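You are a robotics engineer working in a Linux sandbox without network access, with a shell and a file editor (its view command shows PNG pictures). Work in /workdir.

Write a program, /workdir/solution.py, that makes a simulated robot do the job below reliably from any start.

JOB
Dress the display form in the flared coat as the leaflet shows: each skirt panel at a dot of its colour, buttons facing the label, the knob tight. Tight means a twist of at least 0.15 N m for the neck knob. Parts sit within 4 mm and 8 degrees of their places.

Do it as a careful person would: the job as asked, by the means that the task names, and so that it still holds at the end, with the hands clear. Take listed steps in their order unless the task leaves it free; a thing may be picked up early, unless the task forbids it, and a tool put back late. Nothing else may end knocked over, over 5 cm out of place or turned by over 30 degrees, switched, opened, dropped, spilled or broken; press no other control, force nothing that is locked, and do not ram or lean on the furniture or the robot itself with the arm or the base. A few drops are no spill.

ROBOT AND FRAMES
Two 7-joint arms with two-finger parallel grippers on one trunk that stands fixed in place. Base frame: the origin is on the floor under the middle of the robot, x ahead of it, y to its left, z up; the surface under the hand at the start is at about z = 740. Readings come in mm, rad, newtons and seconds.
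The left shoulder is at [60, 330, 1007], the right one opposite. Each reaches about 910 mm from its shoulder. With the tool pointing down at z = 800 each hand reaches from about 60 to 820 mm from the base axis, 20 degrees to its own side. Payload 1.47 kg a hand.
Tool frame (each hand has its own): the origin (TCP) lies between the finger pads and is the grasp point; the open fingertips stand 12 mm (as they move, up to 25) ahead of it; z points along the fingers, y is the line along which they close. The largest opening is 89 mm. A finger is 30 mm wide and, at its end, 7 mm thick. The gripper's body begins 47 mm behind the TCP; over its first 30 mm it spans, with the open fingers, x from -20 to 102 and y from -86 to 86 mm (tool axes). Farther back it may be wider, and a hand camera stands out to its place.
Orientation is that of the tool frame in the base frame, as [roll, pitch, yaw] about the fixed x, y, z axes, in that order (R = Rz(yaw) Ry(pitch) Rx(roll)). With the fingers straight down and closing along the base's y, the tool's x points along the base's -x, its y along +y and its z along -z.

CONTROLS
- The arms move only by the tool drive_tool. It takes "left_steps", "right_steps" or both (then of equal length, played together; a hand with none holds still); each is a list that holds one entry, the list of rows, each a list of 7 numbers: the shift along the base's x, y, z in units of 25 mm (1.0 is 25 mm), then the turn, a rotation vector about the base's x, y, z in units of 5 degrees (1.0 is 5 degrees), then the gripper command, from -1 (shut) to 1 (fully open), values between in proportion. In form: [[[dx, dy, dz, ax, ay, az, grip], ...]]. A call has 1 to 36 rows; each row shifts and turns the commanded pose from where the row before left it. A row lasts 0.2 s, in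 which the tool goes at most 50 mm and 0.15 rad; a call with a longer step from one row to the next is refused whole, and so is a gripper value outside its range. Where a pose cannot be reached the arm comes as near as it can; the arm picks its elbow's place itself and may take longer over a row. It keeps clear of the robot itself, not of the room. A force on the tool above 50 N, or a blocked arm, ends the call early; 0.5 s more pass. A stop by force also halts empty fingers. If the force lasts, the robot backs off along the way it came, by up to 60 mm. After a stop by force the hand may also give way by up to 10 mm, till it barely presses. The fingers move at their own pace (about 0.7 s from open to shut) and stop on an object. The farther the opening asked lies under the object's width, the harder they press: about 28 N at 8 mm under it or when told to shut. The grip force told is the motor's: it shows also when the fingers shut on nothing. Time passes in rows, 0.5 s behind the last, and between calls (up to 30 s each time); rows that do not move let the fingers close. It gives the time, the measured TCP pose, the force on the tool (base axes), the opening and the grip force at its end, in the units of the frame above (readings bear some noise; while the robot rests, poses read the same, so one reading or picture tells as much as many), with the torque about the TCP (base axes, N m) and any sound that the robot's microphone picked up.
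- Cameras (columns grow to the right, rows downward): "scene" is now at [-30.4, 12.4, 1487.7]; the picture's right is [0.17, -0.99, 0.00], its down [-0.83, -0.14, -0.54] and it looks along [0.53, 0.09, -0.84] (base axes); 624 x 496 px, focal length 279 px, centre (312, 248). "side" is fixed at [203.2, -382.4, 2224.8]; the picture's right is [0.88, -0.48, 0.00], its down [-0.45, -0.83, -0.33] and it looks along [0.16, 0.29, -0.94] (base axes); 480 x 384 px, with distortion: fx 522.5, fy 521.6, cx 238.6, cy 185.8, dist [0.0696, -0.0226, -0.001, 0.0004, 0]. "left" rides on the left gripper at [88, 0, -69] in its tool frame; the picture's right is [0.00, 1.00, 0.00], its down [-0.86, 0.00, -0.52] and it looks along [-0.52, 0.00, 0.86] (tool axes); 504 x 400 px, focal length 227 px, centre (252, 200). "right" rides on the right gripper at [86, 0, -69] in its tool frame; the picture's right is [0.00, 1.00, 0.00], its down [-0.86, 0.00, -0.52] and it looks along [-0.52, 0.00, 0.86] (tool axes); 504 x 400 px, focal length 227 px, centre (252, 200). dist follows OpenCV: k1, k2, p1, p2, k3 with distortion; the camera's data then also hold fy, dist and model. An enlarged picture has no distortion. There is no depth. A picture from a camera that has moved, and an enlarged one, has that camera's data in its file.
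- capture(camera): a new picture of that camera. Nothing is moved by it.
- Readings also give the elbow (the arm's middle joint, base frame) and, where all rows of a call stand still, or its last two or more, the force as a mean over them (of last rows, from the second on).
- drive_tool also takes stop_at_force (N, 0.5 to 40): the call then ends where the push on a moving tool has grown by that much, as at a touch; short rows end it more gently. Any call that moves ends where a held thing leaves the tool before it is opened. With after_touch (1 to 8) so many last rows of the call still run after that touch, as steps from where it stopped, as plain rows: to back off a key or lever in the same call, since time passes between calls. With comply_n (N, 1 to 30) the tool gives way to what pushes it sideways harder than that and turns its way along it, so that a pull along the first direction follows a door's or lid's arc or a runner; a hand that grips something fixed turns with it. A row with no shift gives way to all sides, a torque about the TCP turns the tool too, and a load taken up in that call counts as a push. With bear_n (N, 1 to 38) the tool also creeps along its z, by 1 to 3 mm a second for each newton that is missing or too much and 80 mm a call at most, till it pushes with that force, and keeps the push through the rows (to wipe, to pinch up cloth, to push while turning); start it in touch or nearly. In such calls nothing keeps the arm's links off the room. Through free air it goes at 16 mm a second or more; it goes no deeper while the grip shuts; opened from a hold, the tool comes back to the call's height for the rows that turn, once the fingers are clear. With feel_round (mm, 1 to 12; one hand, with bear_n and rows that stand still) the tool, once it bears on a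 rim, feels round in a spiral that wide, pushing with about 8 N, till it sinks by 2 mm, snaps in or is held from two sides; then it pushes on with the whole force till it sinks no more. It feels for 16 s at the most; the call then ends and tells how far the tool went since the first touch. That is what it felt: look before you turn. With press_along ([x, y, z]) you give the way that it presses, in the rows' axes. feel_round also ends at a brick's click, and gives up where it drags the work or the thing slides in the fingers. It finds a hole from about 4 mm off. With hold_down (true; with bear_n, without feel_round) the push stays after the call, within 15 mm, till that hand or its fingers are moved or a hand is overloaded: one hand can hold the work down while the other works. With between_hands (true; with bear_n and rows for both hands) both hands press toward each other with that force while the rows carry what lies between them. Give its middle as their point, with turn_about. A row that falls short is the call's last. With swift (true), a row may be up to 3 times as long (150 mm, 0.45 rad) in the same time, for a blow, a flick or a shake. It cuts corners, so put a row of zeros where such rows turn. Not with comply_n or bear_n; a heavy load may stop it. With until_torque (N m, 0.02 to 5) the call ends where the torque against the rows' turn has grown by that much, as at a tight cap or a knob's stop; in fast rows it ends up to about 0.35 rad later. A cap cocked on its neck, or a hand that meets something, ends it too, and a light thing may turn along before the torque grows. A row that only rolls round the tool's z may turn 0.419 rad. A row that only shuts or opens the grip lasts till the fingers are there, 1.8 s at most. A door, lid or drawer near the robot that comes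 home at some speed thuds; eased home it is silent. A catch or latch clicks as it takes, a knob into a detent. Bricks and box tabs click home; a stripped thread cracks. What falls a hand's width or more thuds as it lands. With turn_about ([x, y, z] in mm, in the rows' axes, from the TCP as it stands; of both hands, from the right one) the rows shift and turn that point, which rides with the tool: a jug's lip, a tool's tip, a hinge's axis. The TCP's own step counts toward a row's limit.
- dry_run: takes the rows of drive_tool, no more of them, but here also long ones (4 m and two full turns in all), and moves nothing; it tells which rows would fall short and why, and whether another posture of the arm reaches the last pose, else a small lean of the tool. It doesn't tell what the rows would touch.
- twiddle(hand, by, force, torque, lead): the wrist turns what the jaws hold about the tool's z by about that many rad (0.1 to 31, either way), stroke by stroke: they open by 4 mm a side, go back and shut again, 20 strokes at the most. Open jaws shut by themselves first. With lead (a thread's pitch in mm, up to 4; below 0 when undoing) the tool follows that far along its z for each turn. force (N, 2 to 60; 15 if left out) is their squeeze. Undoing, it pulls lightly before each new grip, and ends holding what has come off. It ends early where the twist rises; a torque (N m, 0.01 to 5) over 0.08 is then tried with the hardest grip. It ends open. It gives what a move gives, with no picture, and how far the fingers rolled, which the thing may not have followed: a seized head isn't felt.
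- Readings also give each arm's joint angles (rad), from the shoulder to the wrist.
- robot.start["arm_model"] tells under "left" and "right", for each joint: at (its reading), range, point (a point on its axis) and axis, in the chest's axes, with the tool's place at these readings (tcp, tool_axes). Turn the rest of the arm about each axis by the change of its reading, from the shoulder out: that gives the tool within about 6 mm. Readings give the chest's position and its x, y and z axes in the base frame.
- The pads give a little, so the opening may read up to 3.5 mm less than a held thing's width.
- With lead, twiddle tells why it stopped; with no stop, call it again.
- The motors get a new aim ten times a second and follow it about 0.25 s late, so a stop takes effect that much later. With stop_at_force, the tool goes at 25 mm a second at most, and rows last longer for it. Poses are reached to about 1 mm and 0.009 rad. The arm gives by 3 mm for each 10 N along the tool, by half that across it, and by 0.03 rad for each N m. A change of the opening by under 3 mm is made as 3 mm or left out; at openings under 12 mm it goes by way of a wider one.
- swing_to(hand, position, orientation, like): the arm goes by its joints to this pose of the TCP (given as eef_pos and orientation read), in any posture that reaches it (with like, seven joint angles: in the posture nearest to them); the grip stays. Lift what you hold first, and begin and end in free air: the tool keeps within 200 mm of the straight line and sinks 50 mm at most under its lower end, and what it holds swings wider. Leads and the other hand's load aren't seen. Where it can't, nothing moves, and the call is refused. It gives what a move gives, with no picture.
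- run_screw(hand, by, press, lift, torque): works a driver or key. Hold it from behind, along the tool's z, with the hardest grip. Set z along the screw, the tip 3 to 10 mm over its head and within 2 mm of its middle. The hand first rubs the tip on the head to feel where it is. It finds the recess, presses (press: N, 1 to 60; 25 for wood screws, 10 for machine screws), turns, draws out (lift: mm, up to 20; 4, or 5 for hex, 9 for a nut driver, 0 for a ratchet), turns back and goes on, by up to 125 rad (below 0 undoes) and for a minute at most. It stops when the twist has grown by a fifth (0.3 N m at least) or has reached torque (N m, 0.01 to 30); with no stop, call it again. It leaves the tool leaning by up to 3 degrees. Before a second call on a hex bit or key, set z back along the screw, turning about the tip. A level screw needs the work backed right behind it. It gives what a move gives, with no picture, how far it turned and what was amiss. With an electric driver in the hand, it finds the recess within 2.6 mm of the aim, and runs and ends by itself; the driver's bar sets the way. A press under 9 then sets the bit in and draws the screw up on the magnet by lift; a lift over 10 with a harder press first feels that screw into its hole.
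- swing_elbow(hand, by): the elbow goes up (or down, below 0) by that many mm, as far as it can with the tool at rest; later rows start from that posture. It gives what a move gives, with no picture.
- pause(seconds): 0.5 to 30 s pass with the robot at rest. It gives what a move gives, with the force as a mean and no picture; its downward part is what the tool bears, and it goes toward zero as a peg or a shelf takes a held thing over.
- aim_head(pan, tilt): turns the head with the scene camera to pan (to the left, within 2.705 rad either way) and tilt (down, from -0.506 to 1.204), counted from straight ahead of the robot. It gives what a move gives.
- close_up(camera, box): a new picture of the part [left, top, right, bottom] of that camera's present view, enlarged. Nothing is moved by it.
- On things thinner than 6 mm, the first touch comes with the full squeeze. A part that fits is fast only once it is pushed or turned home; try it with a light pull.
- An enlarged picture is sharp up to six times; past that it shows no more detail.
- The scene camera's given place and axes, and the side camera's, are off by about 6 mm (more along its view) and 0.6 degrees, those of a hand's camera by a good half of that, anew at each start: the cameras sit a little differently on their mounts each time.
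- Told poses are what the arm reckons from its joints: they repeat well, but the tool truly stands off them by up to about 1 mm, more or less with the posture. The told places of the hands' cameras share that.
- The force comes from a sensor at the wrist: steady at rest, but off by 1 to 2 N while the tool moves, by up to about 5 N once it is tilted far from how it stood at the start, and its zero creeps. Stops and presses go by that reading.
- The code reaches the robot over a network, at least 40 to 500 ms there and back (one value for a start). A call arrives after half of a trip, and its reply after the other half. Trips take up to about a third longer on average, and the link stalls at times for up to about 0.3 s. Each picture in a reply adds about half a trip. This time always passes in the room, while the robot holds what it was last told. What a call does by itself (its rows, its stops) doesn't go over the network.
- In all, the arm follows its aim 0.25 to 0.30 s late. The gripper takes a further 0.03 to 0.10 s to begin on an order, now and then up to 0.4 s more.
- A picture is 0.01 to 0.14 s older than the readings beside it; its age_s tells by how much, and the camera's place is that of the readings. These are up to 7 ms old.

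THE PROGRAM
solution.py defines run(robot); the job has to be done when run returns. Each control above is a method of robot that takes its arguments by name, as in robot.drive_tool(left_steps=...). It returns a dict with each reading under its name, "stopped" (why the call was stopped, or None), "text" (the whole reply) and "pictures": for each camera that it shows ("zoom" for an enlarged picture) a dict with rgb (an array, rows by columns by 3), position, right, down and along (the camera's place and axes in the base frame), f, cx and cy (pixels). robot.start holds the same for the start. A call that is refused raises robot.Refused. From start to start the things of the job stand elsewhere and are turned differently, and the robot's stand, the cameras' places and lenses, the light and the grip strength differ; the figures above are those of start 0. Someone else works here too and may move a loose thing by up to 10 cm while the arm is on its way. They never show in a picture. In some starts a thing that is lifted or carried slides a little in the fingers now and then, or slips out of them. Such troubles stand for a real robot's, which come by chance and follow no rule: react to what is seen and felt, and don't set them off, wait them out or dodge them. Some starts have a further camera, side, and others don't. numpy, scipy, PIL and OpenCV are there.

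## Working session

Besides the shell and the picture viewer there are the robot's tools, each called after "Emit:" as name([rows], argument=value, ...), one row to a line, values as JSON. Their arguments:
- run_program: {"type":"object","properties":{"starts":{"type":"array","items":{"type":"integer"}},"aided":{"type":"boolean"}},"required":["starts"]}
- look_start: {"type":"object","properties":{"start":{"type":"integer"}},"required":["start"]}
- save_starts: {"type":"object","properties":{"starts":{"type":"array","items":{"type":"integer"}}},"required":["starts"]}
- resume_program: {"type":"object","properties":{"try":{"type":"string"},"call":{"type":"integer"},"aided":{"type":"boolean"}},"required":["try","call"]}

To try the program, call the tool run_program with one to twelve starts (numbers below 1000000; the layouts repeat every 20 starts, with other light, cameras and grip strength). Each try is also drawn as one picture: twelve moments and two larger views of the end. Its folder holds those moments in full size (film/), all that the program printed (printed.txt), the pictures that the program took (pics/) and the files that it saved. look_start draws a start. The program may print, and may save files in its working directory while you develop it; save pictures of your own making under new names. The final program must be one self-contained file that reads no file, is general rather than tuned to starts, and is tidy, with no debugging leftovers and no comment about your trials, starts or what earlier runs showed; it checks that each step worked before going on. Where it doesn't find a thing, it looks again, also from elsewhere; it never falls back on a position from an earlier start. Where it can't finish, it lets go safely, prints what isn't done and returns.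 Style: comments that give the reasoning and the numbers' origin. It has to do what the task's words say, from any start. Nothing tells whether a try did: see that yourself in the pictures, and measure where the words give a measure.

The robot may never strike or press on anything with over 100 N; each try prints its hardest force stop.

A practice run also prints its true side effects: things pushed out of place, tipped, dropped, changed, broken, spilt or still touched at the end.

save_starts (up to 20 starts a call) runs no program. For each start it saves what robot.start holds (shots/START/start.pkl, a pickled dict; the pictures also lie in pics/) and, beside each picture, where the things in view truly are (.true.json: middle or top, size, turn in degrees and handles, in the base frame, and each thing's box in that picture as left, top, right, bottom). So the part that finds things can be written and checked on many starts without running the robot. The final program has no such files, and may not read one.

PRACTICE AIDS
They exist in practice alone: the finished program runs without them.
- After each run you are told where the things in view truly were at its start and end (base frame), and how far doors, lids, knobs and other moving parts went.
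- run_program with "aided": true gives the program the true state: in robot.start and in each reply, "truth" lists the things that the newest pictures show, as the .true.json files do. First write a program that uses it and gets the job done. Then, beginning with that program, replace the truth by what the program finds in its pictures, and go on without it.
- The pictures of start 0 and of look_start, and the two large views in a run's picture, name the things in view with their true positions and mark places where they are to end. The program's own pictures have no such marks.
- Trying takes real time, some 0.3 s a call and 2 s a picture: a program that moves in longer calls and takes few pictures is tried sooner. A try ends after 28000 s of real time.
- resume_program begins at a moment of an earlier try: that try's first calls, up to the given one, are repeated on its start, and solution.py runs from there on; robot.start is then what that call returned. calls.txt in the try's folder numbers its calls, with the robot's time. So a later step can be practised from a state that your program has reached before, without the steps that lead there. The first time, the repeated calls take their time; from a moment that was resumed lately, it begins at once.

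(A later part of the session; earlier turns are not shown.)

Emit:
run_program(starts=[40,41,43,45,48,49,54,57])

```text
start 40: the program ran to its end; ended at 239 s after 86 calls; force stops 0; side effects: none; picture: runs/024_start40/film.png
truly, at the start (base frame, mm): skirt panel middle [358.0, 323.0, 755.0], turned 180.0 degrees; skirt panel middle [424.0, 323.0, 755.0], turned 180.0 degrees; skirt panel middle [490.0, 323.0, 755.0], turned 180.0 degrees; skirt panel middle [556.0, 323.0, 755.0], turned 180.0 degrees; skirt panel middle [622.0, 323.0, 755.0], turned 180.0 degrees; skirt panel middle [358.0, -103.0, 755.0], turned 0.0 degrees; skirt panel middle [424.0, -103.0, 755.0], turned 0.0 degrees; skirt panel middle [490.0, -103.0, 755.0], turned 0.0 degrees; skirt panel middle [556.0, -103.0, 755.0], turned 0.0 degrees; skirt panel middle [622.0, -103.0, 755.0], turned 0.0 degrees; coat sleeve middle [570.0, 507.0, 816.0], turned 90.0 degrees; coat sleeve middle [570.0, 443.0, 816.0], turned -90.0 degrees; waist belt middle [321.0, -313.0, 754.0], turned -35.0 degrees; coat bodice middle [337.0, 472.0, 799.0], turned 92.0 degrees; stand collar middle [644.0, -308.0, 755.0], turned -28.0 degrees; neck disc middle [530.0, -305.0, 753.0], turned -5.0 degrees
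truly, at the end (base frame, mm): skirt panel middle [358.0, 323.0, 755.0], turned 180.0 degrees; skirt panel middle [424.0, 323.0, 755.0], turned 180.0 degrees; skirt panel middle [490.0, 323.0, 755.0], turned 180.0 degrees; skirt panel middle [556.0, 323.0, 755.0], turned 180.0 degrees; skirt panel middle [622.0, 323.0, 755.0], turned 180.0 degrees; skirt panel middle [358.0, -103.0, 755.0], turned 0.0 degrees; skirt panel middle [424.0, -103.0, 755.0], turned 0.0 degrees; skirt panel middle [490.0, -103.0, 755.0], turned 0.0 degrees; skirt panel middle [556.0, -103.0, 755.0], turned 0.0 degrees; skirt panel middle [622.0, -103.0, 755.0], turned 0.0 degrees; coat sleeve middle [570.0, 507.0, 816.0], turned 90.0 degrees; coat sleeve middle [570.0, 443.0, 816.0], turned -90.0 degrees; waist belt middle [321.0, -313.0, 754.0], turned -35.0 degrees; coat bodice middle [337.0, 472.0, 799.0], turned 92.0 degrees; stand collar middle [644.0, -308.0, 755.0], turned -28.0 degrees; neck disc middle [530.0, -305.0, 753.0], turned -5.0 degrees
Given up: not to be found: bodice.
Not done: 5 x red panel, 5 x cream panel, 1 x belt, 1 x bodice, 2 x sleeve, 1 x collar, 1 x neck disc, 1 x kno

start 41: the program ran to its end; ended at 3580 s after 2311 calls; force stops 0; side effects: none; picture: runs/024_start41/film.png
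truly, at the start (base frame, mm): skirt panel middle [508.0, 373.0, 755.0], turned 180.0 degrees; skirt panel middle [574.0, 373.0, 755.0], turned 180.0 degrees; skirt panel middle [640.0, 373.0, 755.0], turned 180.0 degrees; skirt panel middle [706.0, 373.0, 755.0], turned 180.0 degrees; skirt panel middle [772.0, 373.0, 755.0], turned 180.0 degrees; skirt panel middle [508.0, -53.0, 755.0], turned 0.0 degrees; skirt panel middle [574.0, -53.0, 755.0], turned 0.0 degrees; skirt panel middle [640.0, -53.0, 755.0], turned 0.0 degrees; skirt panel middle [706.0, -53.0, 755.0], turned 0.0 degrees; skirt panel middle [772.0, -53.0, 755.0], turned 0.0 degrees; coat sleeve middle [720.0, 557.0, 816.0], turned 90.0 degrees; coat sleeve middle [720.0, 493.0, 816.0], turned -90.0 degrees; waist belt middle [483.0, -233.0, 755.0], turned -106.0 degrees; coat bodice middle [814.0, 567.0, 799.0], turned -150.0 degrees; stand collar middle [663.0, -267.0, 755.0], turned -10.0 degrees; neck disc middle [644.0, -207.0, 753.0], turned -115.0 degrees
truly, at the end (base frame, mm): skirt panel middle [649.0, 108.0, 830.0], turned -18.0 degrees; skirt panel middle [708.0, 188.0, 830.0], turned 126.0 degrees; skirt panel middle [613.0, 158.0, 830.0], turned -90.0 degrees; skirt panel middle [708.0, 128.0, 830.0], turned 54.0 degrees; skirt panel middle [649.0, 208.0, 830.0], turned -162.0 degrees; skirt panel middle [718.0, 158.0, 830.0], turned 90.0 degrees; skirt panel middle [681.0, 208.0, 830.0], turned 162.0 degrees; skirt panel middle [622.0, 188.0, 830.0], turned -126.0 degrees; skirt panel middle [622.0, 127.0, 830.0], turned -54.0 degrees; skirt panel middle [681.0, 108.0, 830.0], turned 18.0 degrees; coat sleeve middle [721.0, 556.0, 815.0], turned 90.0 degrees; coat sleeve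 middle [721.0, 493.0, 815.0], turned -90.0 degrees; waist belt middle [491.0, 82.0, 755.0], turned -51.0 degrees; coat bodice middle [815.0, 567.0, 799.0], turned -150.0 degrees; stand collar middle [664.0, -267.0, 755.0], turned -10.0 degrees; neck disc middle [645.0, -207.0, 753.0], turned -115.0 degrees
Given up: the belt does not come right.
[2302 3573s] SET ASIDE belt
Not done: 1 x belt, 1 x bodice, 2 x sleeve, 1 x collar, 1 x neck disc, 1 x knob.

start 43: the program ran to its end; ended at 350 s after 156 calls; force stops 0; side effects: none; picture: runs/024_start43/film.png
truly, at the start (base frame, mm): skirt panel middle [458.0, 273.0, 755.0], turned 180.0 degrees; skirt panel middle [524.0, 273.0, 755.0], turned 180.0 degrees; skirt panel middle [590.0, 273.0, 755.0], turned 180.0 degrees; skirt panel middle [656.0, 273.0, 755.0], turned 180.0 degrees; skirt panel middle [722.0, 273.0, 755.0], turned 180.0 degrees; skirt panel middle [458.0, -153.0, 755.0], turned 0.0 degrees; skirt panel middle [524.0, -153.0, 755.0], turned 0.0 degrees; skirt panel middle [590.0, -153.0, 755.0], turned 0.0 degrees; skirt panel middle [656.0, -153.0, 755.0], turned 0.0 degrees; skirt panel middle [722.0, -153.0, 755.0], turned 0.0 degrees; coat sleeve middle [670.0, 457.0, 816.0], turned 90.0 degrees; coat sleeve middle [670.0, 393.0, 816.0], turned -90.0 degrees; waist belt middle [721.0, -362.0, 755.0], turned -166.0 degrees; coat bodice middle [536.0, 574.0, 767.0], turned -40.0 degrees; stand collar middle [458.0, -331.0, 755.0], turned 104.0 degrees; neck disc middle [481.0, -386.0, 751.0], turned -91.0 degrees
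truly, at the end (base frame, mm): skirt panel middle [593.0, 11.0, 830.0], turned -18.0 degrees; skirt panel middle [593.0, 110.0, 830.0], turned -162.0 degrees; skirt panel middle [651.0, 91.0, 830.0], turned 126.0 degrees; skirt panel middle [651.0, 29.0, 830.0], turned 54.0 degrees; skirt panel middle [722.0, 273.0, 755.0], turned 180.0 degrees; skirt panel middle [458.0, -153.0, 755.0], turned 0.0 degrees; skirt panel middle [524.0, -153.0, 755.0], turned 0.0 degrees; skirt panel middle [590.0, -153.0, 755.0], turned 0.0 degrees; skirt panel middle [656.0, -153.0, 755.0], turned 0.0 degrees; skirt panel middle [722.0, -153.0, 755.0], turned 0.0 degrees; coat sleeve middle [670.0, 457.0, 816.0], turned 90.0 degrees; coat sleeve middle [670.0, 393.0, 816.0], turned -90.0 degrees; waist belt middle [721.0, -362.0, 755.0], turned -166.0 degrees; coat bodice middle [536.0, 574.0, 767.0], turned -40.0 degrees; stand collar middle [458.0, -331.0, 755.0], turned 104.0 degrees; neck disc middle [481.0, -386.0, 751.0], turned -91.0 degrees
Trying again: there is no way to bring the red panel.
Trying again: there is no way to bring the red panel.
Trying again: there is no way to bring the red panel.
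Trying again: there is no way to bring the red panel.
Trying again: there is no way to bring the red panel.
Trying again: there is no way to bring the red panel.
Given up: there is no way to bring the red panel.
Not done: 1 x red panel, 5 x cream panel, 1 x belt, 1 x bodice, 2 x sleeve, 1 x collar, 1 x neck disc, 1 x kno

start 45: the program ran to its end; ended at 3809 s after 2229 calls; force stops 0; side effects: none; picture: runs/024_start45/film.png
truly, at the start (base frame, mm): skirt panel middle [358.0, 273.0, 755.0], turned 180.0 degrees; skirt panel middle [424.0, 273.0, 755.0], turned 180.0 degrees; skirt panel middle [490.0, 273.0, 755.0], turned 180.0 degrees; skirt panel middle [556.0, 273.0, 755.0], turned 180.0 degrees; skirt panel middle [622.0, 273.0, 755.0], turned 180.0 degrees; skirt panel middle [358.0, -153.0, 755.0], turned 0.0 degrees; skirt panel middle [424.0, -153.0, 755.0], turned 0.0 degrees; skirt panel middle [490.0, -153.0, 755.0], turned 0.0 degrees; skirt panel middle [556.0, -153.0, 755.0], turned 0.0 degrees; skirt panel middle [622.0, -153.0, 755.0], turned 0.0 degrees; coat sleeve middle [570.0, 457.0, 816.0], turned 90.0 degrees; coat sleeve middle [570.0, 393.0, 816.0], turned -90.0 degrees; waist belt middle [320.0, -16.0, 755.0], turned 135.0 degrees; coat bodice middle [415.0, 542.0, 790.0], turned 107.0 degrees; stand collar middle [507.0, -297.0, 755.0], turned -64.0 degrees; neck disc middle [487.0, -385.0, 751.0], turned -158.0 degrees
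truly, at the end (base frame, mm): skirt panel middle [496.0, 111.0, 830.0], turned -162.0 degrees; skirt panel middle [460.0, 61.0, 830.0], turned -90.0 degrees; skirt panel middle [496.0, 11.0, 830.0], turned -18.0 degrees; skirt panel middle [555.0, 92.0, 830.0], turned 126.0 degrees; skirt panel middle [555.0, 31.0, 830.0], turned 54.0 degrees; skirt panel middle [470.0, 31.0, 830.0], turned -54.0 degrees; skirt panel middle [530.0, 12.0, 830.0], turned 18.0 degrees; skirt panel middle [529.0, 111.0, 830.0], turned 162.0 degrees; skirt panel middle [470.0, 93.0, 830.0], turned -126.0 degrees; skirt panel middle [565.0, 62.0, 830.0], turned 90.0 degrees; coat sleeve middle [570.0, 457.0, 815.0], turned 90.0 degrees; coat sleeve middle [570.0, 394.0, 815.0], turned -90.0 degrees; waist belt middle [367.0, 50.0, 755.0], turned 121.0 degrees; coat bodice middle [415.0, 542.0, 790.0], turned 107.0 degrees; stand collar middle [507.0, -297.0, 755.0], turned -64.0 degrees; neck disc middle [487.0, -387.0, 750.0], turned -157.0 degrees
Trying again: there is no clear way for the right arm.
[403 793s] ASTRAY belt [318. -16. 754.] None
Given up: the belt does not come right.
[2221 3799s] SET ASIDE belt
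Not done: 1 x belt, 1 x bodice, 2 x sleeve, 1 x collar, 1 x neck disc, 1 x knob.

start 48: the program ran to its end; ended at 177 s after 50 calls; force stops 0; side effects: form gore is still touched; picture: runs/024_start48/film.png
truly, at the start (base frame, mm): skirt panel middle [308.0, 173.0, 755.0], turned 180.0 degrees; skirt panel middle [374.0, 173.0, 755.0], turned 180.0 degrees; skirt panel middle [440.0, 173.0, 755.0], turned 180.0 degrees; skirt panel middle [506.0, 173.0, 755.0], turned 180.0 degrees; skirt panel middle [572.0, 173.0, 755.0], turned 180.0 degrees; skirt panel middle [308.0, -253.0, 755.0], turned 0.0 degrees; skirt panel middle [374.0, -253.0, 755.0], turned 0.0 degrees; skirt panel middle [440.0, -253.0, 755.0], turned 0.0 degrees; skirt panel middle [506.0, -253.0, 755.0], turned 0.0 degrees; skirt panel middle [572.0, -253.0, 755.0], turned 0.0 degrees; coat sleeve middle [520.0, 357.0, 816.0], turned 90.0 degrees; coat sleeve middle [520.0, 293.0, 816.0], turned -90.0 degrees; waist belt middle [349.0, -474.0, 755.0], turned 165.0 degrees; coat bodice middle [609.0, 300.0, 799.0], turned -165.0 degrees; stand collar middle [465.0, -397.0, 755.0], turned -134.0 degrees; neck disc middle [498.0, -467.0, 753.0], turned -78.0 degrees
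truly, at the end (base frame, mm): skirt panel middle [308.0, 173.0, 755.0], turned 180.0 degrees; skirt panel middle [374.0, 173.0, 755.0], turned 180.0 degrees; skirt panel middle [440.0, 173.0, 755.0], turned 180.0 degrees; skirt panel middle [506.0, 173.0, 755.0], turned 180.0 degrees; skirt panel middle [572.0, 172.0, 799.0], turned -180.0 degrees; skirt panel middle [308.0, -253.0, 755.0], turned 0.0 degrees; skirt panel middle [374.0, -253.0, 755.0], turned 0.0 degrees; skirt panel middle [440.0, -253.0, 755.0], turned 0.0 degrees; skirt panel middle [506.0, -253.0, 755.0], turned 0.0 degrees; skirt panel middle [572.0, -253.0, 755.0], turned 0.0 degrees; coat sleeve middle [520.0, 357.0, 816.0], turned 90.0 degrees; coat sleeve middle [520.0, 293.0, 816.0], turned -90.0 degrees; waist belt middle [349.0, -474.0, 755.0], turned 165.0 degrees; coat bodice middle [609.0, 300.0, 799.0], turned -165.0 degrees; stand collar middle [465.0, -397.0, 755.0], turned -134.0 degrees; neck disc middle [498.0, -467.0, 753.0], turned -78.0 degrees
Trying again: there is no clear way for the left arm.
Trying again: there is no clear way for the left arm.
Given up: there is no room to put down the red panel.
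Given up: there is no room to put down the red panel.
Not done: 5 x red panel, 5 x cream panel, 1 x belt, 1 x bodice, 2 x sleeve, 1 x collar, 1 x neck disc, 1 x kno

start 49: the program ran to its end; ended at 770 s after 382 calls; force stops 0; side effects: none; picture: runs/024_start49/film.png
truly, at the start (base frame, mm): skirt panel middle [458.0, 273.0, 755.0], turned 180.0 degrees; skirt panel middle [524.0, 273.0, 755.0], turned 180.0 degrees; skirt panel middle [590.0, 273.0, 755.0], turned 180.0 degrees; skirt panel middle [656.0, 273.0, 755.0], turned 180.0 degrees; skirt panel middle [722.0, 273.0, 755.0], turned 180.0 degrees; skirt panel middle [458.0, -153.0, 755.0], turned 0.0 degrees; skirt panel middle [524.0, -153.0, 755.0], turned 0.0 degrees; skirt panel middle [590.0, -153.0, 755.0], turned 0.0 degrees; skirt panel middle [656.0, -153.0, 755.0], turned 0.0 degrees; skirt panel middle [722.0, -153.0, 755.0], turned 0.0 degrees; coat sleeve middle [670.0, 457.0, 816.0], turned 90.0 degrees; coat sleeve middle [670.0, 393.0, 816.0], turned -90.0 degrees; waist belt middle [756.0, -389.0, 752.0], turned -99.0 degrees; coat bodice middle [837.0, 369.0, 767.0], turned -99.0 degrees; stand collar middle [505.0, -385.0, 753.0], turned -98.0 degrees; neck disc middle [527.0, -305.0, 753.0], turned -50.0 degrees
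truly, at the end (base frame, mm): skirt panel middle [651.0, 29.0, 830.0], turned 54.0 degrees; skirt panel middle [652.0, 90.0, 830.0], turned 126.0 degrees; skirt panel middle [593.0, 110.0, 830.0], turned -162.0 degrees; skirt panel middle [592.0, 10.0, 830.0], turned -18.0 degrees; skirt panel middle [556.0, 60.0, 830.0], turned -90.0 degrees; skirt panel middle [567.0, 90.0, 830.0], turned -126.0 degrees; skirt panel middle [497.0, -166.0, 755.0], turned 0.0 degrees; skirt panel middle [625.0, 110.0, 830.0], turned 162.0 degrees; skirt panel middle [625.0, 11.0, 830.0], turned 18.0 degrees; skirt panel middle [661.0, 60.0, 830.0], turned 90.0 degrees; coat sleeve middle [670.0, 456.0, 815.0], turned 90.0 degrees; coat sleeve middle [670.0, 394.0, 815.0], turned -90.0 degrees; waist belt middle [756.0, -389.0, 752.0], turned -99.0 degrees; coat bodice middle [837.0, 369.0, 767.0], turned -99.0 degrees; stand collar middle [505.0, -385.0, 753.0], turned -99.0 degrees; neck disc middle [527.0, -305.0, 753.0], turned -50.0 degrees
Trying again: there is no place to lay down the cream panel.
Trying again: there is no place to lay down the cream panel.
[328 644s] SET ASIDE cream panel
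[328 644s] ASTRAY cream panel [ 497. -167.  760.] None
Trying again: there is no way to bring the cream panel.
Trying again: there is no way to bring the cream panel.
Trying again: there is no way to bring the cream panel.
Trying again: there is no way to bring the cream panel.
Given up: there is no way to bring the cream panel.
Not done: 1 x cream panel, 1 x belt, 1 x bodice, 2 x sleeve, 1 x collar, 1 x neck disc, 1 x knob.

start 54: the program ran to its end; ended at 313 s after 123 calls; force stops 0; side effects: none; picture: runs/024_start54/film.png
truly, at the start (base frame, mm): skirt panel middle [408.0, 223.0, 755.0], turned 180.0 degrees; skirt panel middle [474.0, 223.0, 755.0], turned 180.0 degrees; skirt panel middle [540.0, 223.0, 755.0], turned 180.0 degrees; skirt panel middle [606.0, 223.0, 755.0], turned 180.0 degrees; skirt panel middle [672.0, 223.0, 755.0], turned 180.0 degrees; skirt panel middle [408.0, -203.0, 755.0], turned 0.0 degrees; skirt panel middle [474.0, -203.0, 755.0], turned 0.0 degrees; skirt panel middle [540.0, -203.0, 755.0], turned 0.0 degrees; skirt panel middle [606.0, -203.0, 755.0], turned 0.0 degrees; skirt panel middle [672.0, -203.0, 755.0], turned 0.0 degrees; coat sleeve middle [620.0, 407.0, 816.0], turned 90.0 degrees; coat sleeve middle [620.0, 343.0, 816.0], turned -90.0 degrees; waist belt middle [458.0, -369.0, 755.0], turned 61.0 degrees; coat bodice middle [706.0, 442.0, 799.0], turned 79.0 degrees; stand collar middle [379.0, -369.0, 755.0], turned -78.0 degrees; neck disc middle [650.0, -412.0, 753.0], turned 68.0 degrees
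truly, at the end (base frame, mm): skirt panel middle [507.0, 10.0, 830.0], turned -90.0 degrees; skirt panel middle [543.0, 59.0, 830.0], turned -162.0 degrees; skirt panel middle [544.0, -40.0, 830.0], turned -18.0 degrees; skirt panel middle [606.0, 223.0, 755.0], turned 180.0 degrees; skirt panel middle [672.0, 223.0, 755.0], turned 180.0 degrees; skirt panel middle [408.0, -203.0, 755.0], turned 0.0 degrees; skirt panel middle [474.0, -203.0, 755.0], turned 0.0 degrees; skirt panel middle [540.0, -203.0, 755.0], turned 0.0 degrees; skirt panel middle [606.0, -203.0, 755.0], turned 0.0 degrees; skirt panel middle [672.0, -203.0, 755.0], turned 0.0 degrees; coat sleeve middle [620.0, 407.0, 816.0], turned 90.0 degrees; coat sleeve middle [620.0, 343.0, 816.0], turned -90.0 degrees; waist belt middle [458.0, -369.0, 755.0], turned 61.0 degrees; coat bodice middle [706.0, 442.0, 799.0], turned 79.0 degrees; stand collar middle [379.0, -369.0, 755.0], turned -78.0 degrees; neck disc middle [650.0, -412.0, 753.0], turned 68.0 degrees
Trying again: there is no way to bring the red panel.
Trying again: there is no way to bring the red panel.
Trying again: there is no way to bring the red panel.
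Trying again: there is no way to bring the red panel.
Trying again: there is no way to bring the red panel.
Trying again: there is no way to bring the red panel.
Given up: there is no way to bring the red panel.
Not done: 2 x red panel, 5 x cream panel, 1 x belt, 1 x bodice, 2 x sleeve, 1 x collar, 1 x neck disc, 1 x kno

start 57: the program ran to its end; ended at 4277 s after 2341 calls; force stops 0; side effects: none; picture: runs/024_start57/film.png
truly, at the start (base frame, mm): skirt panel middle [508.0, 223.0, 755.0], turned 180.0 degrees; skirt panel middle [574.0, 223.0, 755.0], turned 180.0 degrees; skirt panel middle [640.0, 223.0, 755.0], turned 180.0 degrees; skirt panel middle [706.0, 223.0, 755.0], turned 180.0 degrees; skirt panel middle [772.0, 223.0, 755.0], turned 180.0 degrees; skirt panel middle [508.0, -203.0, 755.0], turned 0.0 degrees; skirt panel middle [574.0, -203.0, 755.0], turned 0.0 degrees; skirt panel middle [640.0, -203.0, 755.0], turned 0.0 degrees; skirt panel middle [706.0, -203.0, 755.0], turned 0.0 degrees; skirt panel middle [772.0, -203.0, 755.0], turned 0.0 degrees; coat sleeve middle [720.0, 407.0, 816.0], turned 90.0 degrees; coat sleeve middle [720.0, 343.0, 816.0], turned -90.0 degrees; waist belt middle [694.0, -400.0, 755.0], turned 23.0 degrees; coat bodice middle [651.0, 409.0, 799.0], turned 101.0 degrees; stand collar middle [477.0, -86.0, 755.0], turned -57.0 degrees; neck disc middle [616.0, -406.0, 753.0], turned 81.0 degrees
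truly, at the end (base frame, mm): skirt panel middle [570.0, 29.0, 830.0], turned -90.0 degrees; skirt panel middle [606.0, -20.0, 830.0], turned -18.0 degrees; skirt panel middle [665.0, 60.0, 830.0], turned 126.0 degrees; skirt panel middle [665.0, -1.0, 830.0], turned 54.0 degrees; skirt panel middle [606.0, 80.0, 830.0], turned -162.0 degrees; skirt panel middle [639.0, 80.0, 830.0], turned 162.0 degrees; skirt panel middle [580.0, 60.0, 830.0], turned -126.0 degrees; skirt panel middle [675.0, 30.0, 830.0], turned 90.0 degrees; skirt panel middle [580.0, -1.0, 830.0], turned -54.0 degrees; skirt panel middle [639.0, -20.0, 830.0], turned 18.0 degrees; coat sleeve middle [721.0, 407.0, 815.0], turned 90.0 degrees; coat sleeve middle [721.0, 344.0, 815.0], turned -90.0 degrees; waist belt middle [495.0, -137.0, 755.0], turned 67.0 degrees; coat bodice middle [652.0, 409.0, 799.0], turned 101.0 degrees; stand collar middle [478.0, -86.0, 755.0], turned -57.0 degrees; neck disc middle [617.0, -406.0, 753.0], turned 81.0 degrees
Given up: the belt does not come right.
[2338 4272s] SET ASIDE belt
Not done: 1 x belt, 1 x bodice, 2 x sleeve, 1 x collar, 1 x neck disc, 1 x knob.
```

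```bash
cd /workdir; for s in 41 45 57; do echo == $s; grep -n "belt" runs/024_start$s/trace.txt | head -16 | cut -c1-150; done; grep -A14 "take belt" runs/024_start57/trace.txt | head -40 | cut -c1-150; grep review runs/024_start57/trace.txt | cut -c1-120;  for s in 43 48 54; do echo == $s; grep -v "refit\|sight\|checkp" runs/024_start$s/trace.txt | tail -12 | cut -c1-150; done
```

```text
== 41
1:survey [('form', 660.0, 160.0, 884.0), ('belt', 481.0, -232.0, 755.0), ('colla', 664.0, -267.0, 755.0), ('neck ', 645.0, -208.0, 753.0), ('knob', 80
168:[413 752s] refit belt 0.77 2 moved [ 0.4  0.5 -1.7 -0.5  0.5 -1.3]
169:[417 762s] take belt left True cost 0.0 grip [2] w 58.1 F [-1.3 -0.3  2.4]
170:[418 762s] refit belt 0.93 1 moved [ 0.5 -0.1  0.2 -0.2 -0.  -1.3]
172:[422 767s] refit belt 0.95 2 moved [ 0.1  0.1 -0.1  0.1  0.   0.1]
174:[425 771s] refit belt 0.97 2 moved [ 0.1  0.  -0.1 -0.1 -0.  -0.2]
177:[429 783s] refit belt 0.96 2 moved [ 0.1 -0.   0.  -0.  -0.1  0.1]
180:[432 786s] refit belt 0.95 2 moved [ 0.   0.  -0.1  0.   0.   0. ]
182:[435 790s] refit belt 0.97 2 moved [ 0.   0.1 -0.   0.2  0.2 -0.1]
184:[438 792s] refit belt 0.94 2 moved [ 0.1  0.   0.1  0.1 -0.1  0.2]
187:[442 804s] refit belt 0.96 2 moved [ 0.  -0.  -0.1  0.1  0.1 -0.1]
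190:[445 807s] refit belt 0.94 2 moved [ 0.1  0.   0.   0.2 -0.  -0.2]
192:[448 812s] refit belt 0.95 2 moved [ 0.1  0.1  0.1  0.1 -0.1  0.4]
194:[451 814s] refit belt 0.96 2 moved [ 0.1  0.   0.   0.  -0.1  0. ]
197:[455 826s] refit belt 0.95 2 moved [ 0.  -0.  -0.   0.1  0.  -0.2]
200:[458 828s] refit belt 0.97 2 moved [ 0.   0.  -0.   0.2  0.1  0.1]
== 45
1:survey [('form', 510.0, 60.0, 884.0), ('belt', 316.0, -16.0, 760.0), ('colla', 506.0, -297.0, 754.0), ('neck ', 487.0, -385.0, 750.0), ('knob', 599.
161:[403 793s] refit belt 0.58 1 moved [-1.3  0.6 -5.2  1.9 19.5 -1.1]
162:[403 793s] ASTRAY belt [318. -16. 754.] None
164:[405 796s] FOUND belt [320. -16. 755.] up [0.02 0.03 1.  ]
166:[408 800s] refit belt 0.8 2 moved [ 0.1  0.1 -0.6  1.7  0.6 -3.6]
167:[412 809s] take belt right True cost 0.0 grip [2] w 58.1 F [-0.6 -0.2 -0.2]
168:[414 809s] refit belt 0.98 2 moved [ 0.7 -0.3  0.2 -0.7  2.4 -3.4]
170:[418 816s] refit belt 0.94 2 moved [ 0.1 -0.   0.1 -0.5 -0.8 -0.3]
172:[421 819s] refit belt 0.95 2 moved [-0.   0.   0.  -0.1  0.1  0. ]
175:[425 832s] refit belt 0.88 2 moved [-0.   0.   0.   0.2 -0.1 -0.1]
178:[428 836s] refit belt 0.9 2 moved [-0.1  0.  -0.  -0.1  0.   0.1]
180:[431 842s] refit belt 0.95 2 moved [-0.   0.1  0.  -0.1 -0.   0.2]
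182:[434 844s] refit belt 0.93 2 moved [-0.   0.   0.1 -0.1 -0.1 -0.3]
185:[438 857s] refit belt 0.89 2 moved [-0.   0.   0.   0.2 -0.1  0.2]
188:[441 860s] refit belt 0.92 2 moved [ 0.   0.   0.1 -0.  -0.1  0.1]
190:[444 865s] refit belt 0.95 2 moved [-0.1  0.1  0.1 -0.2 -0.1  0.1]
== 57
1:survey [('form', 660.0, 10.0, 885.0), ('belt', 694.0, -401.0, 755.0), ('colla', 477.0, -86.0, 755.0), ('neck ', 615.0, -406.0, 753.0), ('knob', 775.
163:[421 855s] refit belt 0.77 2 moved [-1.6 -0.5 -1.6  0.3 -0.7  1. ]
164:[425 866s] take belt right True cost 0.0 grip [2] w 58.0 F [0.8 0.1 0.2]
165:[427 866s] refit belt 0.96 2 moved [ 1.3  0.2  0.7 -0.8  0.6  1. ]
167:[431 873s] refit belt 0.95 2 moved [-0.1 -0.  -0.3  0.3  0.2 -0.2]
169:[434 876s] refit belt 0.96 2 moved [ 0.1 -0.  -0.1 -0.1 -0.2  0.3]
171:[437 879s] refit belt 0.95 2 moved [ 0.  -0.  -0.1 -0.1  0.1  0.1]
174:[441 892s] refit belt 0.97 2 moved [ 0.  -0.  -0.   0.  -0.  -0.1]
177:[444 896s] refit belt 0.99 2 moved [-0.  -0.  -0.1  0.2  0.1 -0. ]
179:[447 902s] refit belt 0.97 2 moved [ 0.  -0.1 -0.1  0.2  0.   0.2]
181:[450 904s] refit belt 0.95 2 moved [ 0.  -0.   0.  -0.1 -0.  -0. ]
184:[454 917s] refit belt 0.98 2 moved [ 0.  -0.  -0.   0.1 -0.  -0.1]
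187:[457 921s] refit belt 0.99 2 moved [-0.   0.  -0.   0.3  0.  -0.1]
189:[460 927s] refit belt 0.96 2 moved [-0.  -0.  -0.1  0.2  0.2  0.3]
191:[463 930s] refit belt 0.95 2 moved [ 0.  -0.  -0.1 -0.1  0.  -0.2]
194:[467 942s] refit belt 0.99 2 moved [-0.  -0.  -0.   0.1  0.  -0.2]
[425 866s] take belt right True cost 0.0 grip [2] w 58.0 F [0.8 0.1 0.2]
[427 866s] refit belt 0.96 2 moved [ 1.3  0.2  0.7 -0.8  0.6  1. ]
   carried: strays(direct) 12 dq 2.5
[431 873s] refit belt 0.95 2 moved [-0.1 -0.  -0.3  0.3  0.2 -0.2]
[431 873s]   sight [ -0.4   0.  155.6   0.3   0.3  -0.4] F [1.4 0.  0.4] w 58.0
[434 876s] refit belt 0.96 2 moved [ 0.1 -0.  -0.1 -0.1 -0.2  0.3]
[434 876s]   sight [  1.4   1.5 131.1  -0.3  -0.2   0.1] F [ 0.9 -0.6  0.7] w 58.0
[437 879s] refit belt 0.95 2 moved [ 0.  -0.  -0.1 -0.1  0.1  0.1]
[437 879s]   sight [ -0.1   0.1 131.9  -0.4  -0.2   0.2] F [ 0.9 -0.5  0.6] w 58.0
[439]    stopped: stopped in row 14 (right hand): the force on the tool changed by as much as was asked; the commanded pose now lies on the row's line
[441 892s] refit belt 0.97 2 moved [ 0.  -0.  -0.   0.  -0.  -0.1]
[441 892s]   sight [ 0.7  0.2 47.9  0.  -0.1  0.1] F [ 0.8 -0.6  1.6] w 58.0
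[442]    stopped: stopped in row 5 (right hand): the force on the tool changed by as much as was asked; the commanded pose now lies on the row's line,
[444 896s] refit belt 0.99 2 moved [-0.  -0.  -0.1  0.2  0.1 -0. ]
[444 896s]   sight [ 0.9  0.6 48.1  0.3 -0.  -0. ] F [-0.3 -1.1  1. ] w 58.0
[212 452s]   review red panel 0.16 [-0.1 -0.2 -0.3 -0.   0.3  0.2] 2
[212 452s]   review red panel 0.18 [ 0.2 -0.7  0.1  0.2  0.3  0.3] 3
[212 452s]   review red panel 0.18 [ 0.7 -0.  -0.   0.2  0.5 -0.3] 3
[212 452s]   review red panel 0.1 [ 0.1  0.3  0.2 -0.1  0.4  0.2] 3
[212 452s]   review red panel 0.21 [-0.4 -0.5  0.1  0.1  0.3 -0.1] 2
[212 452s] checkpoint review 711
[400 799s]   review cream panel 0.14 [-0.2  0.1  0.5 -0.3  0.   0.6] 2
[400 799s]   review cream panel 0.16 [ 0.3  0.   0.6  0.3  0.3 -0.1] 2
[400 799s]   review cream panel 0.17 [ 0.1  0.   0.7  0.3  0.1 -0.2] 2
[400 799s]   review cream panel 0.26 [ 0.4 -0.5  0.8 -0.1  0.3 -0.1] 3
[400 799s]   review cream panel 0.23 [ 0.7  0.2  0.6  0.2  0.4 -0.1] 3
[400 799s]   review red panel 0.13 [-0.  -0.2 -0.1  0.1  0.4  0.2] 2
[400 799s]   review red panel 0.16 [ 0.5 -0.3  0.2 -0.   0.3  0.3] 2
[400 799s]   review red panel 0.14 [ 0.6 -0.1 -0.   0.1  0.5 -0.2] 3
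[400 799s]   review red panel 0.14 [-0.1  0.1 -0.3 -0.4  0.2  0.7] 2
[400 799s]   review red panel 0.07 [ 0.2 -0.2  0.1  0.1  0.2 -0.2] 2
[400 799s] checkpoint review 1072
== 43
[126 276s] FORM turned 144 [608.9  60.7 764.2] -36.4
[138 298s] take red panel left True cost 0.0 grip [0] w 9.9 F [-0.1  1.1 -0.5]
   carried: strays(direct) 41 dq 5.0
[154 314s] INSPECT red panel True [ 0.2 -0.1 -0.4 -0.   0.3 -0.1] form [610.4  60.3 765.3] -36.4
Trying again: there is no way to bring the red panel.
Trying again: there is no way to bring the red panel.
Trying again: there is no way to bring the red panel.
Trying again: there is no way to bring the red panel.
Trying again: there is no way to bring the red panel.
Trying again: there is no way to bring the red panel.
Given up: there is no way to bring the red panel.
Not done: 1 x red panel, 5 x cream panel, 1 x belt, 1 x bodice, 2 x sleeve, 1 x collar, 1 x neck disc, 1 x knob.
== 48
survey [('form', 460.0, -40.0, 885.0), ('belt', 348.0, -474.0, 755.0), ('colla', 465.0, -397.0, 755.0), ('neck ', 498.0, -468.0, 753.0), ('knob', 613.
[36 87s] FORM turned 0 [460.2 -40.5 765.1] 180.0
[46 147s] take red panel left True cost 0.0 grip [7] w 9.9 F [0.3 0.3 0.1]
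Trying again: there is no clear way for the left arm.
Trying again: there is no clear way for the left arm.
Given up: there is no room to put down the red panel.
Given up: there is no room to put down the red panel.
Not done: 5 x red panel, 5 x cream panel, 1 x belt, 1 x bodice, 2 x sleeve, 1 x collar, 1 x neck disc, 1 x knob.
== 54
[87 223s] INSPECT red panel True [-0.1  0.6 -0.5  0.3 -0.1 -0.5] form [559.    8.6 764.8] -179.9
[101 252s] take red panel right True cost 3.0 grip [1] w 10.1 F [ 0.  -0.4 -0.4]
   carried: strays(direct) 8 dq 8.9
[119 277s] INSPECT red panel True [-0.2  0.2 -0.7 -0.1 -0.   0.1] form [559.4  10.7 765.7] -180.0
Trying again: there is no way to bring the red panel.
Trying again: there is no way to bring the red panel.
Trying again: there is no way to bring the red panel.
Trying again: there is no way to bring the red panel.
Trying again: there is no way to bring the red panel.
Trying again: there is no way to bring the red panel.
Given up: there is no way to bring the red panel.
Not done: 2 x red panel, 5 x cream panel, 1 x belt, 1 x bodice, 2 x sleeve, 1 x collar, 1 x neck disc, 1 x knob.
```

```bash
cd /workdir && ls && wc -l src/*.py dev/*.py && ls runs | tail -30
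```

```text
__pycache__
dev
pics
runs
shots
solution.py
src
start0
    86 src/a_geometry.py
   404 src/b_vision.py
   134 src/c_parts.py
   387 src/d_arm.py
   412 src/e_world.py
   128 src/f_plan.py
   341 src/g_job.py
   274 src/h_job.py
    24 dev/armov.py
    44 dev/ba0.py
    76 dev/base.py
    95 dev/dbg.py
    27 dev/det.py
     5 dev/ed.py
    28 dev/explore.py
    33 dev/fitform.py
    68 dev/fitparts.py
    44 dev/fitparts2.py
    28 dev/fitrings.py
    32 dev/fitsleeve.py
    21 dev/k0.py
    44 dev/kin.py
    12 dev/mont.py
     9 dev/off.py
    12 dev/r.py
    23 dev/rec.py
    28 dev/replay.py
    15 dev/show.py
    29 dev/sim.py
    26 dev/t1.py
     2 dev/t10.py
    12 dev/t2.py
     8 dev/t3.py
    11 dev/t4.py
    10 dev/t5.py
     5 dev/t6.py
    22 dev/t7.py
    20 dev/t8.py
     6 dev/t9.py
    78 dev/tools.py
  3063 total
008_start14
008_start9
009_start0
010_start0
011_start0
012_start0
013_start0
014_start0
015_start0
016_start0
017_start0
018_start0
019_start0
020_start0
021_start0
022_start0
023_start20
023_start21
023_start23
023_start25
023_start28
023_start37
024_start40
024_start41
024_start43
024_start45
024_start48
024_start49
024_start54
024_start57
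```

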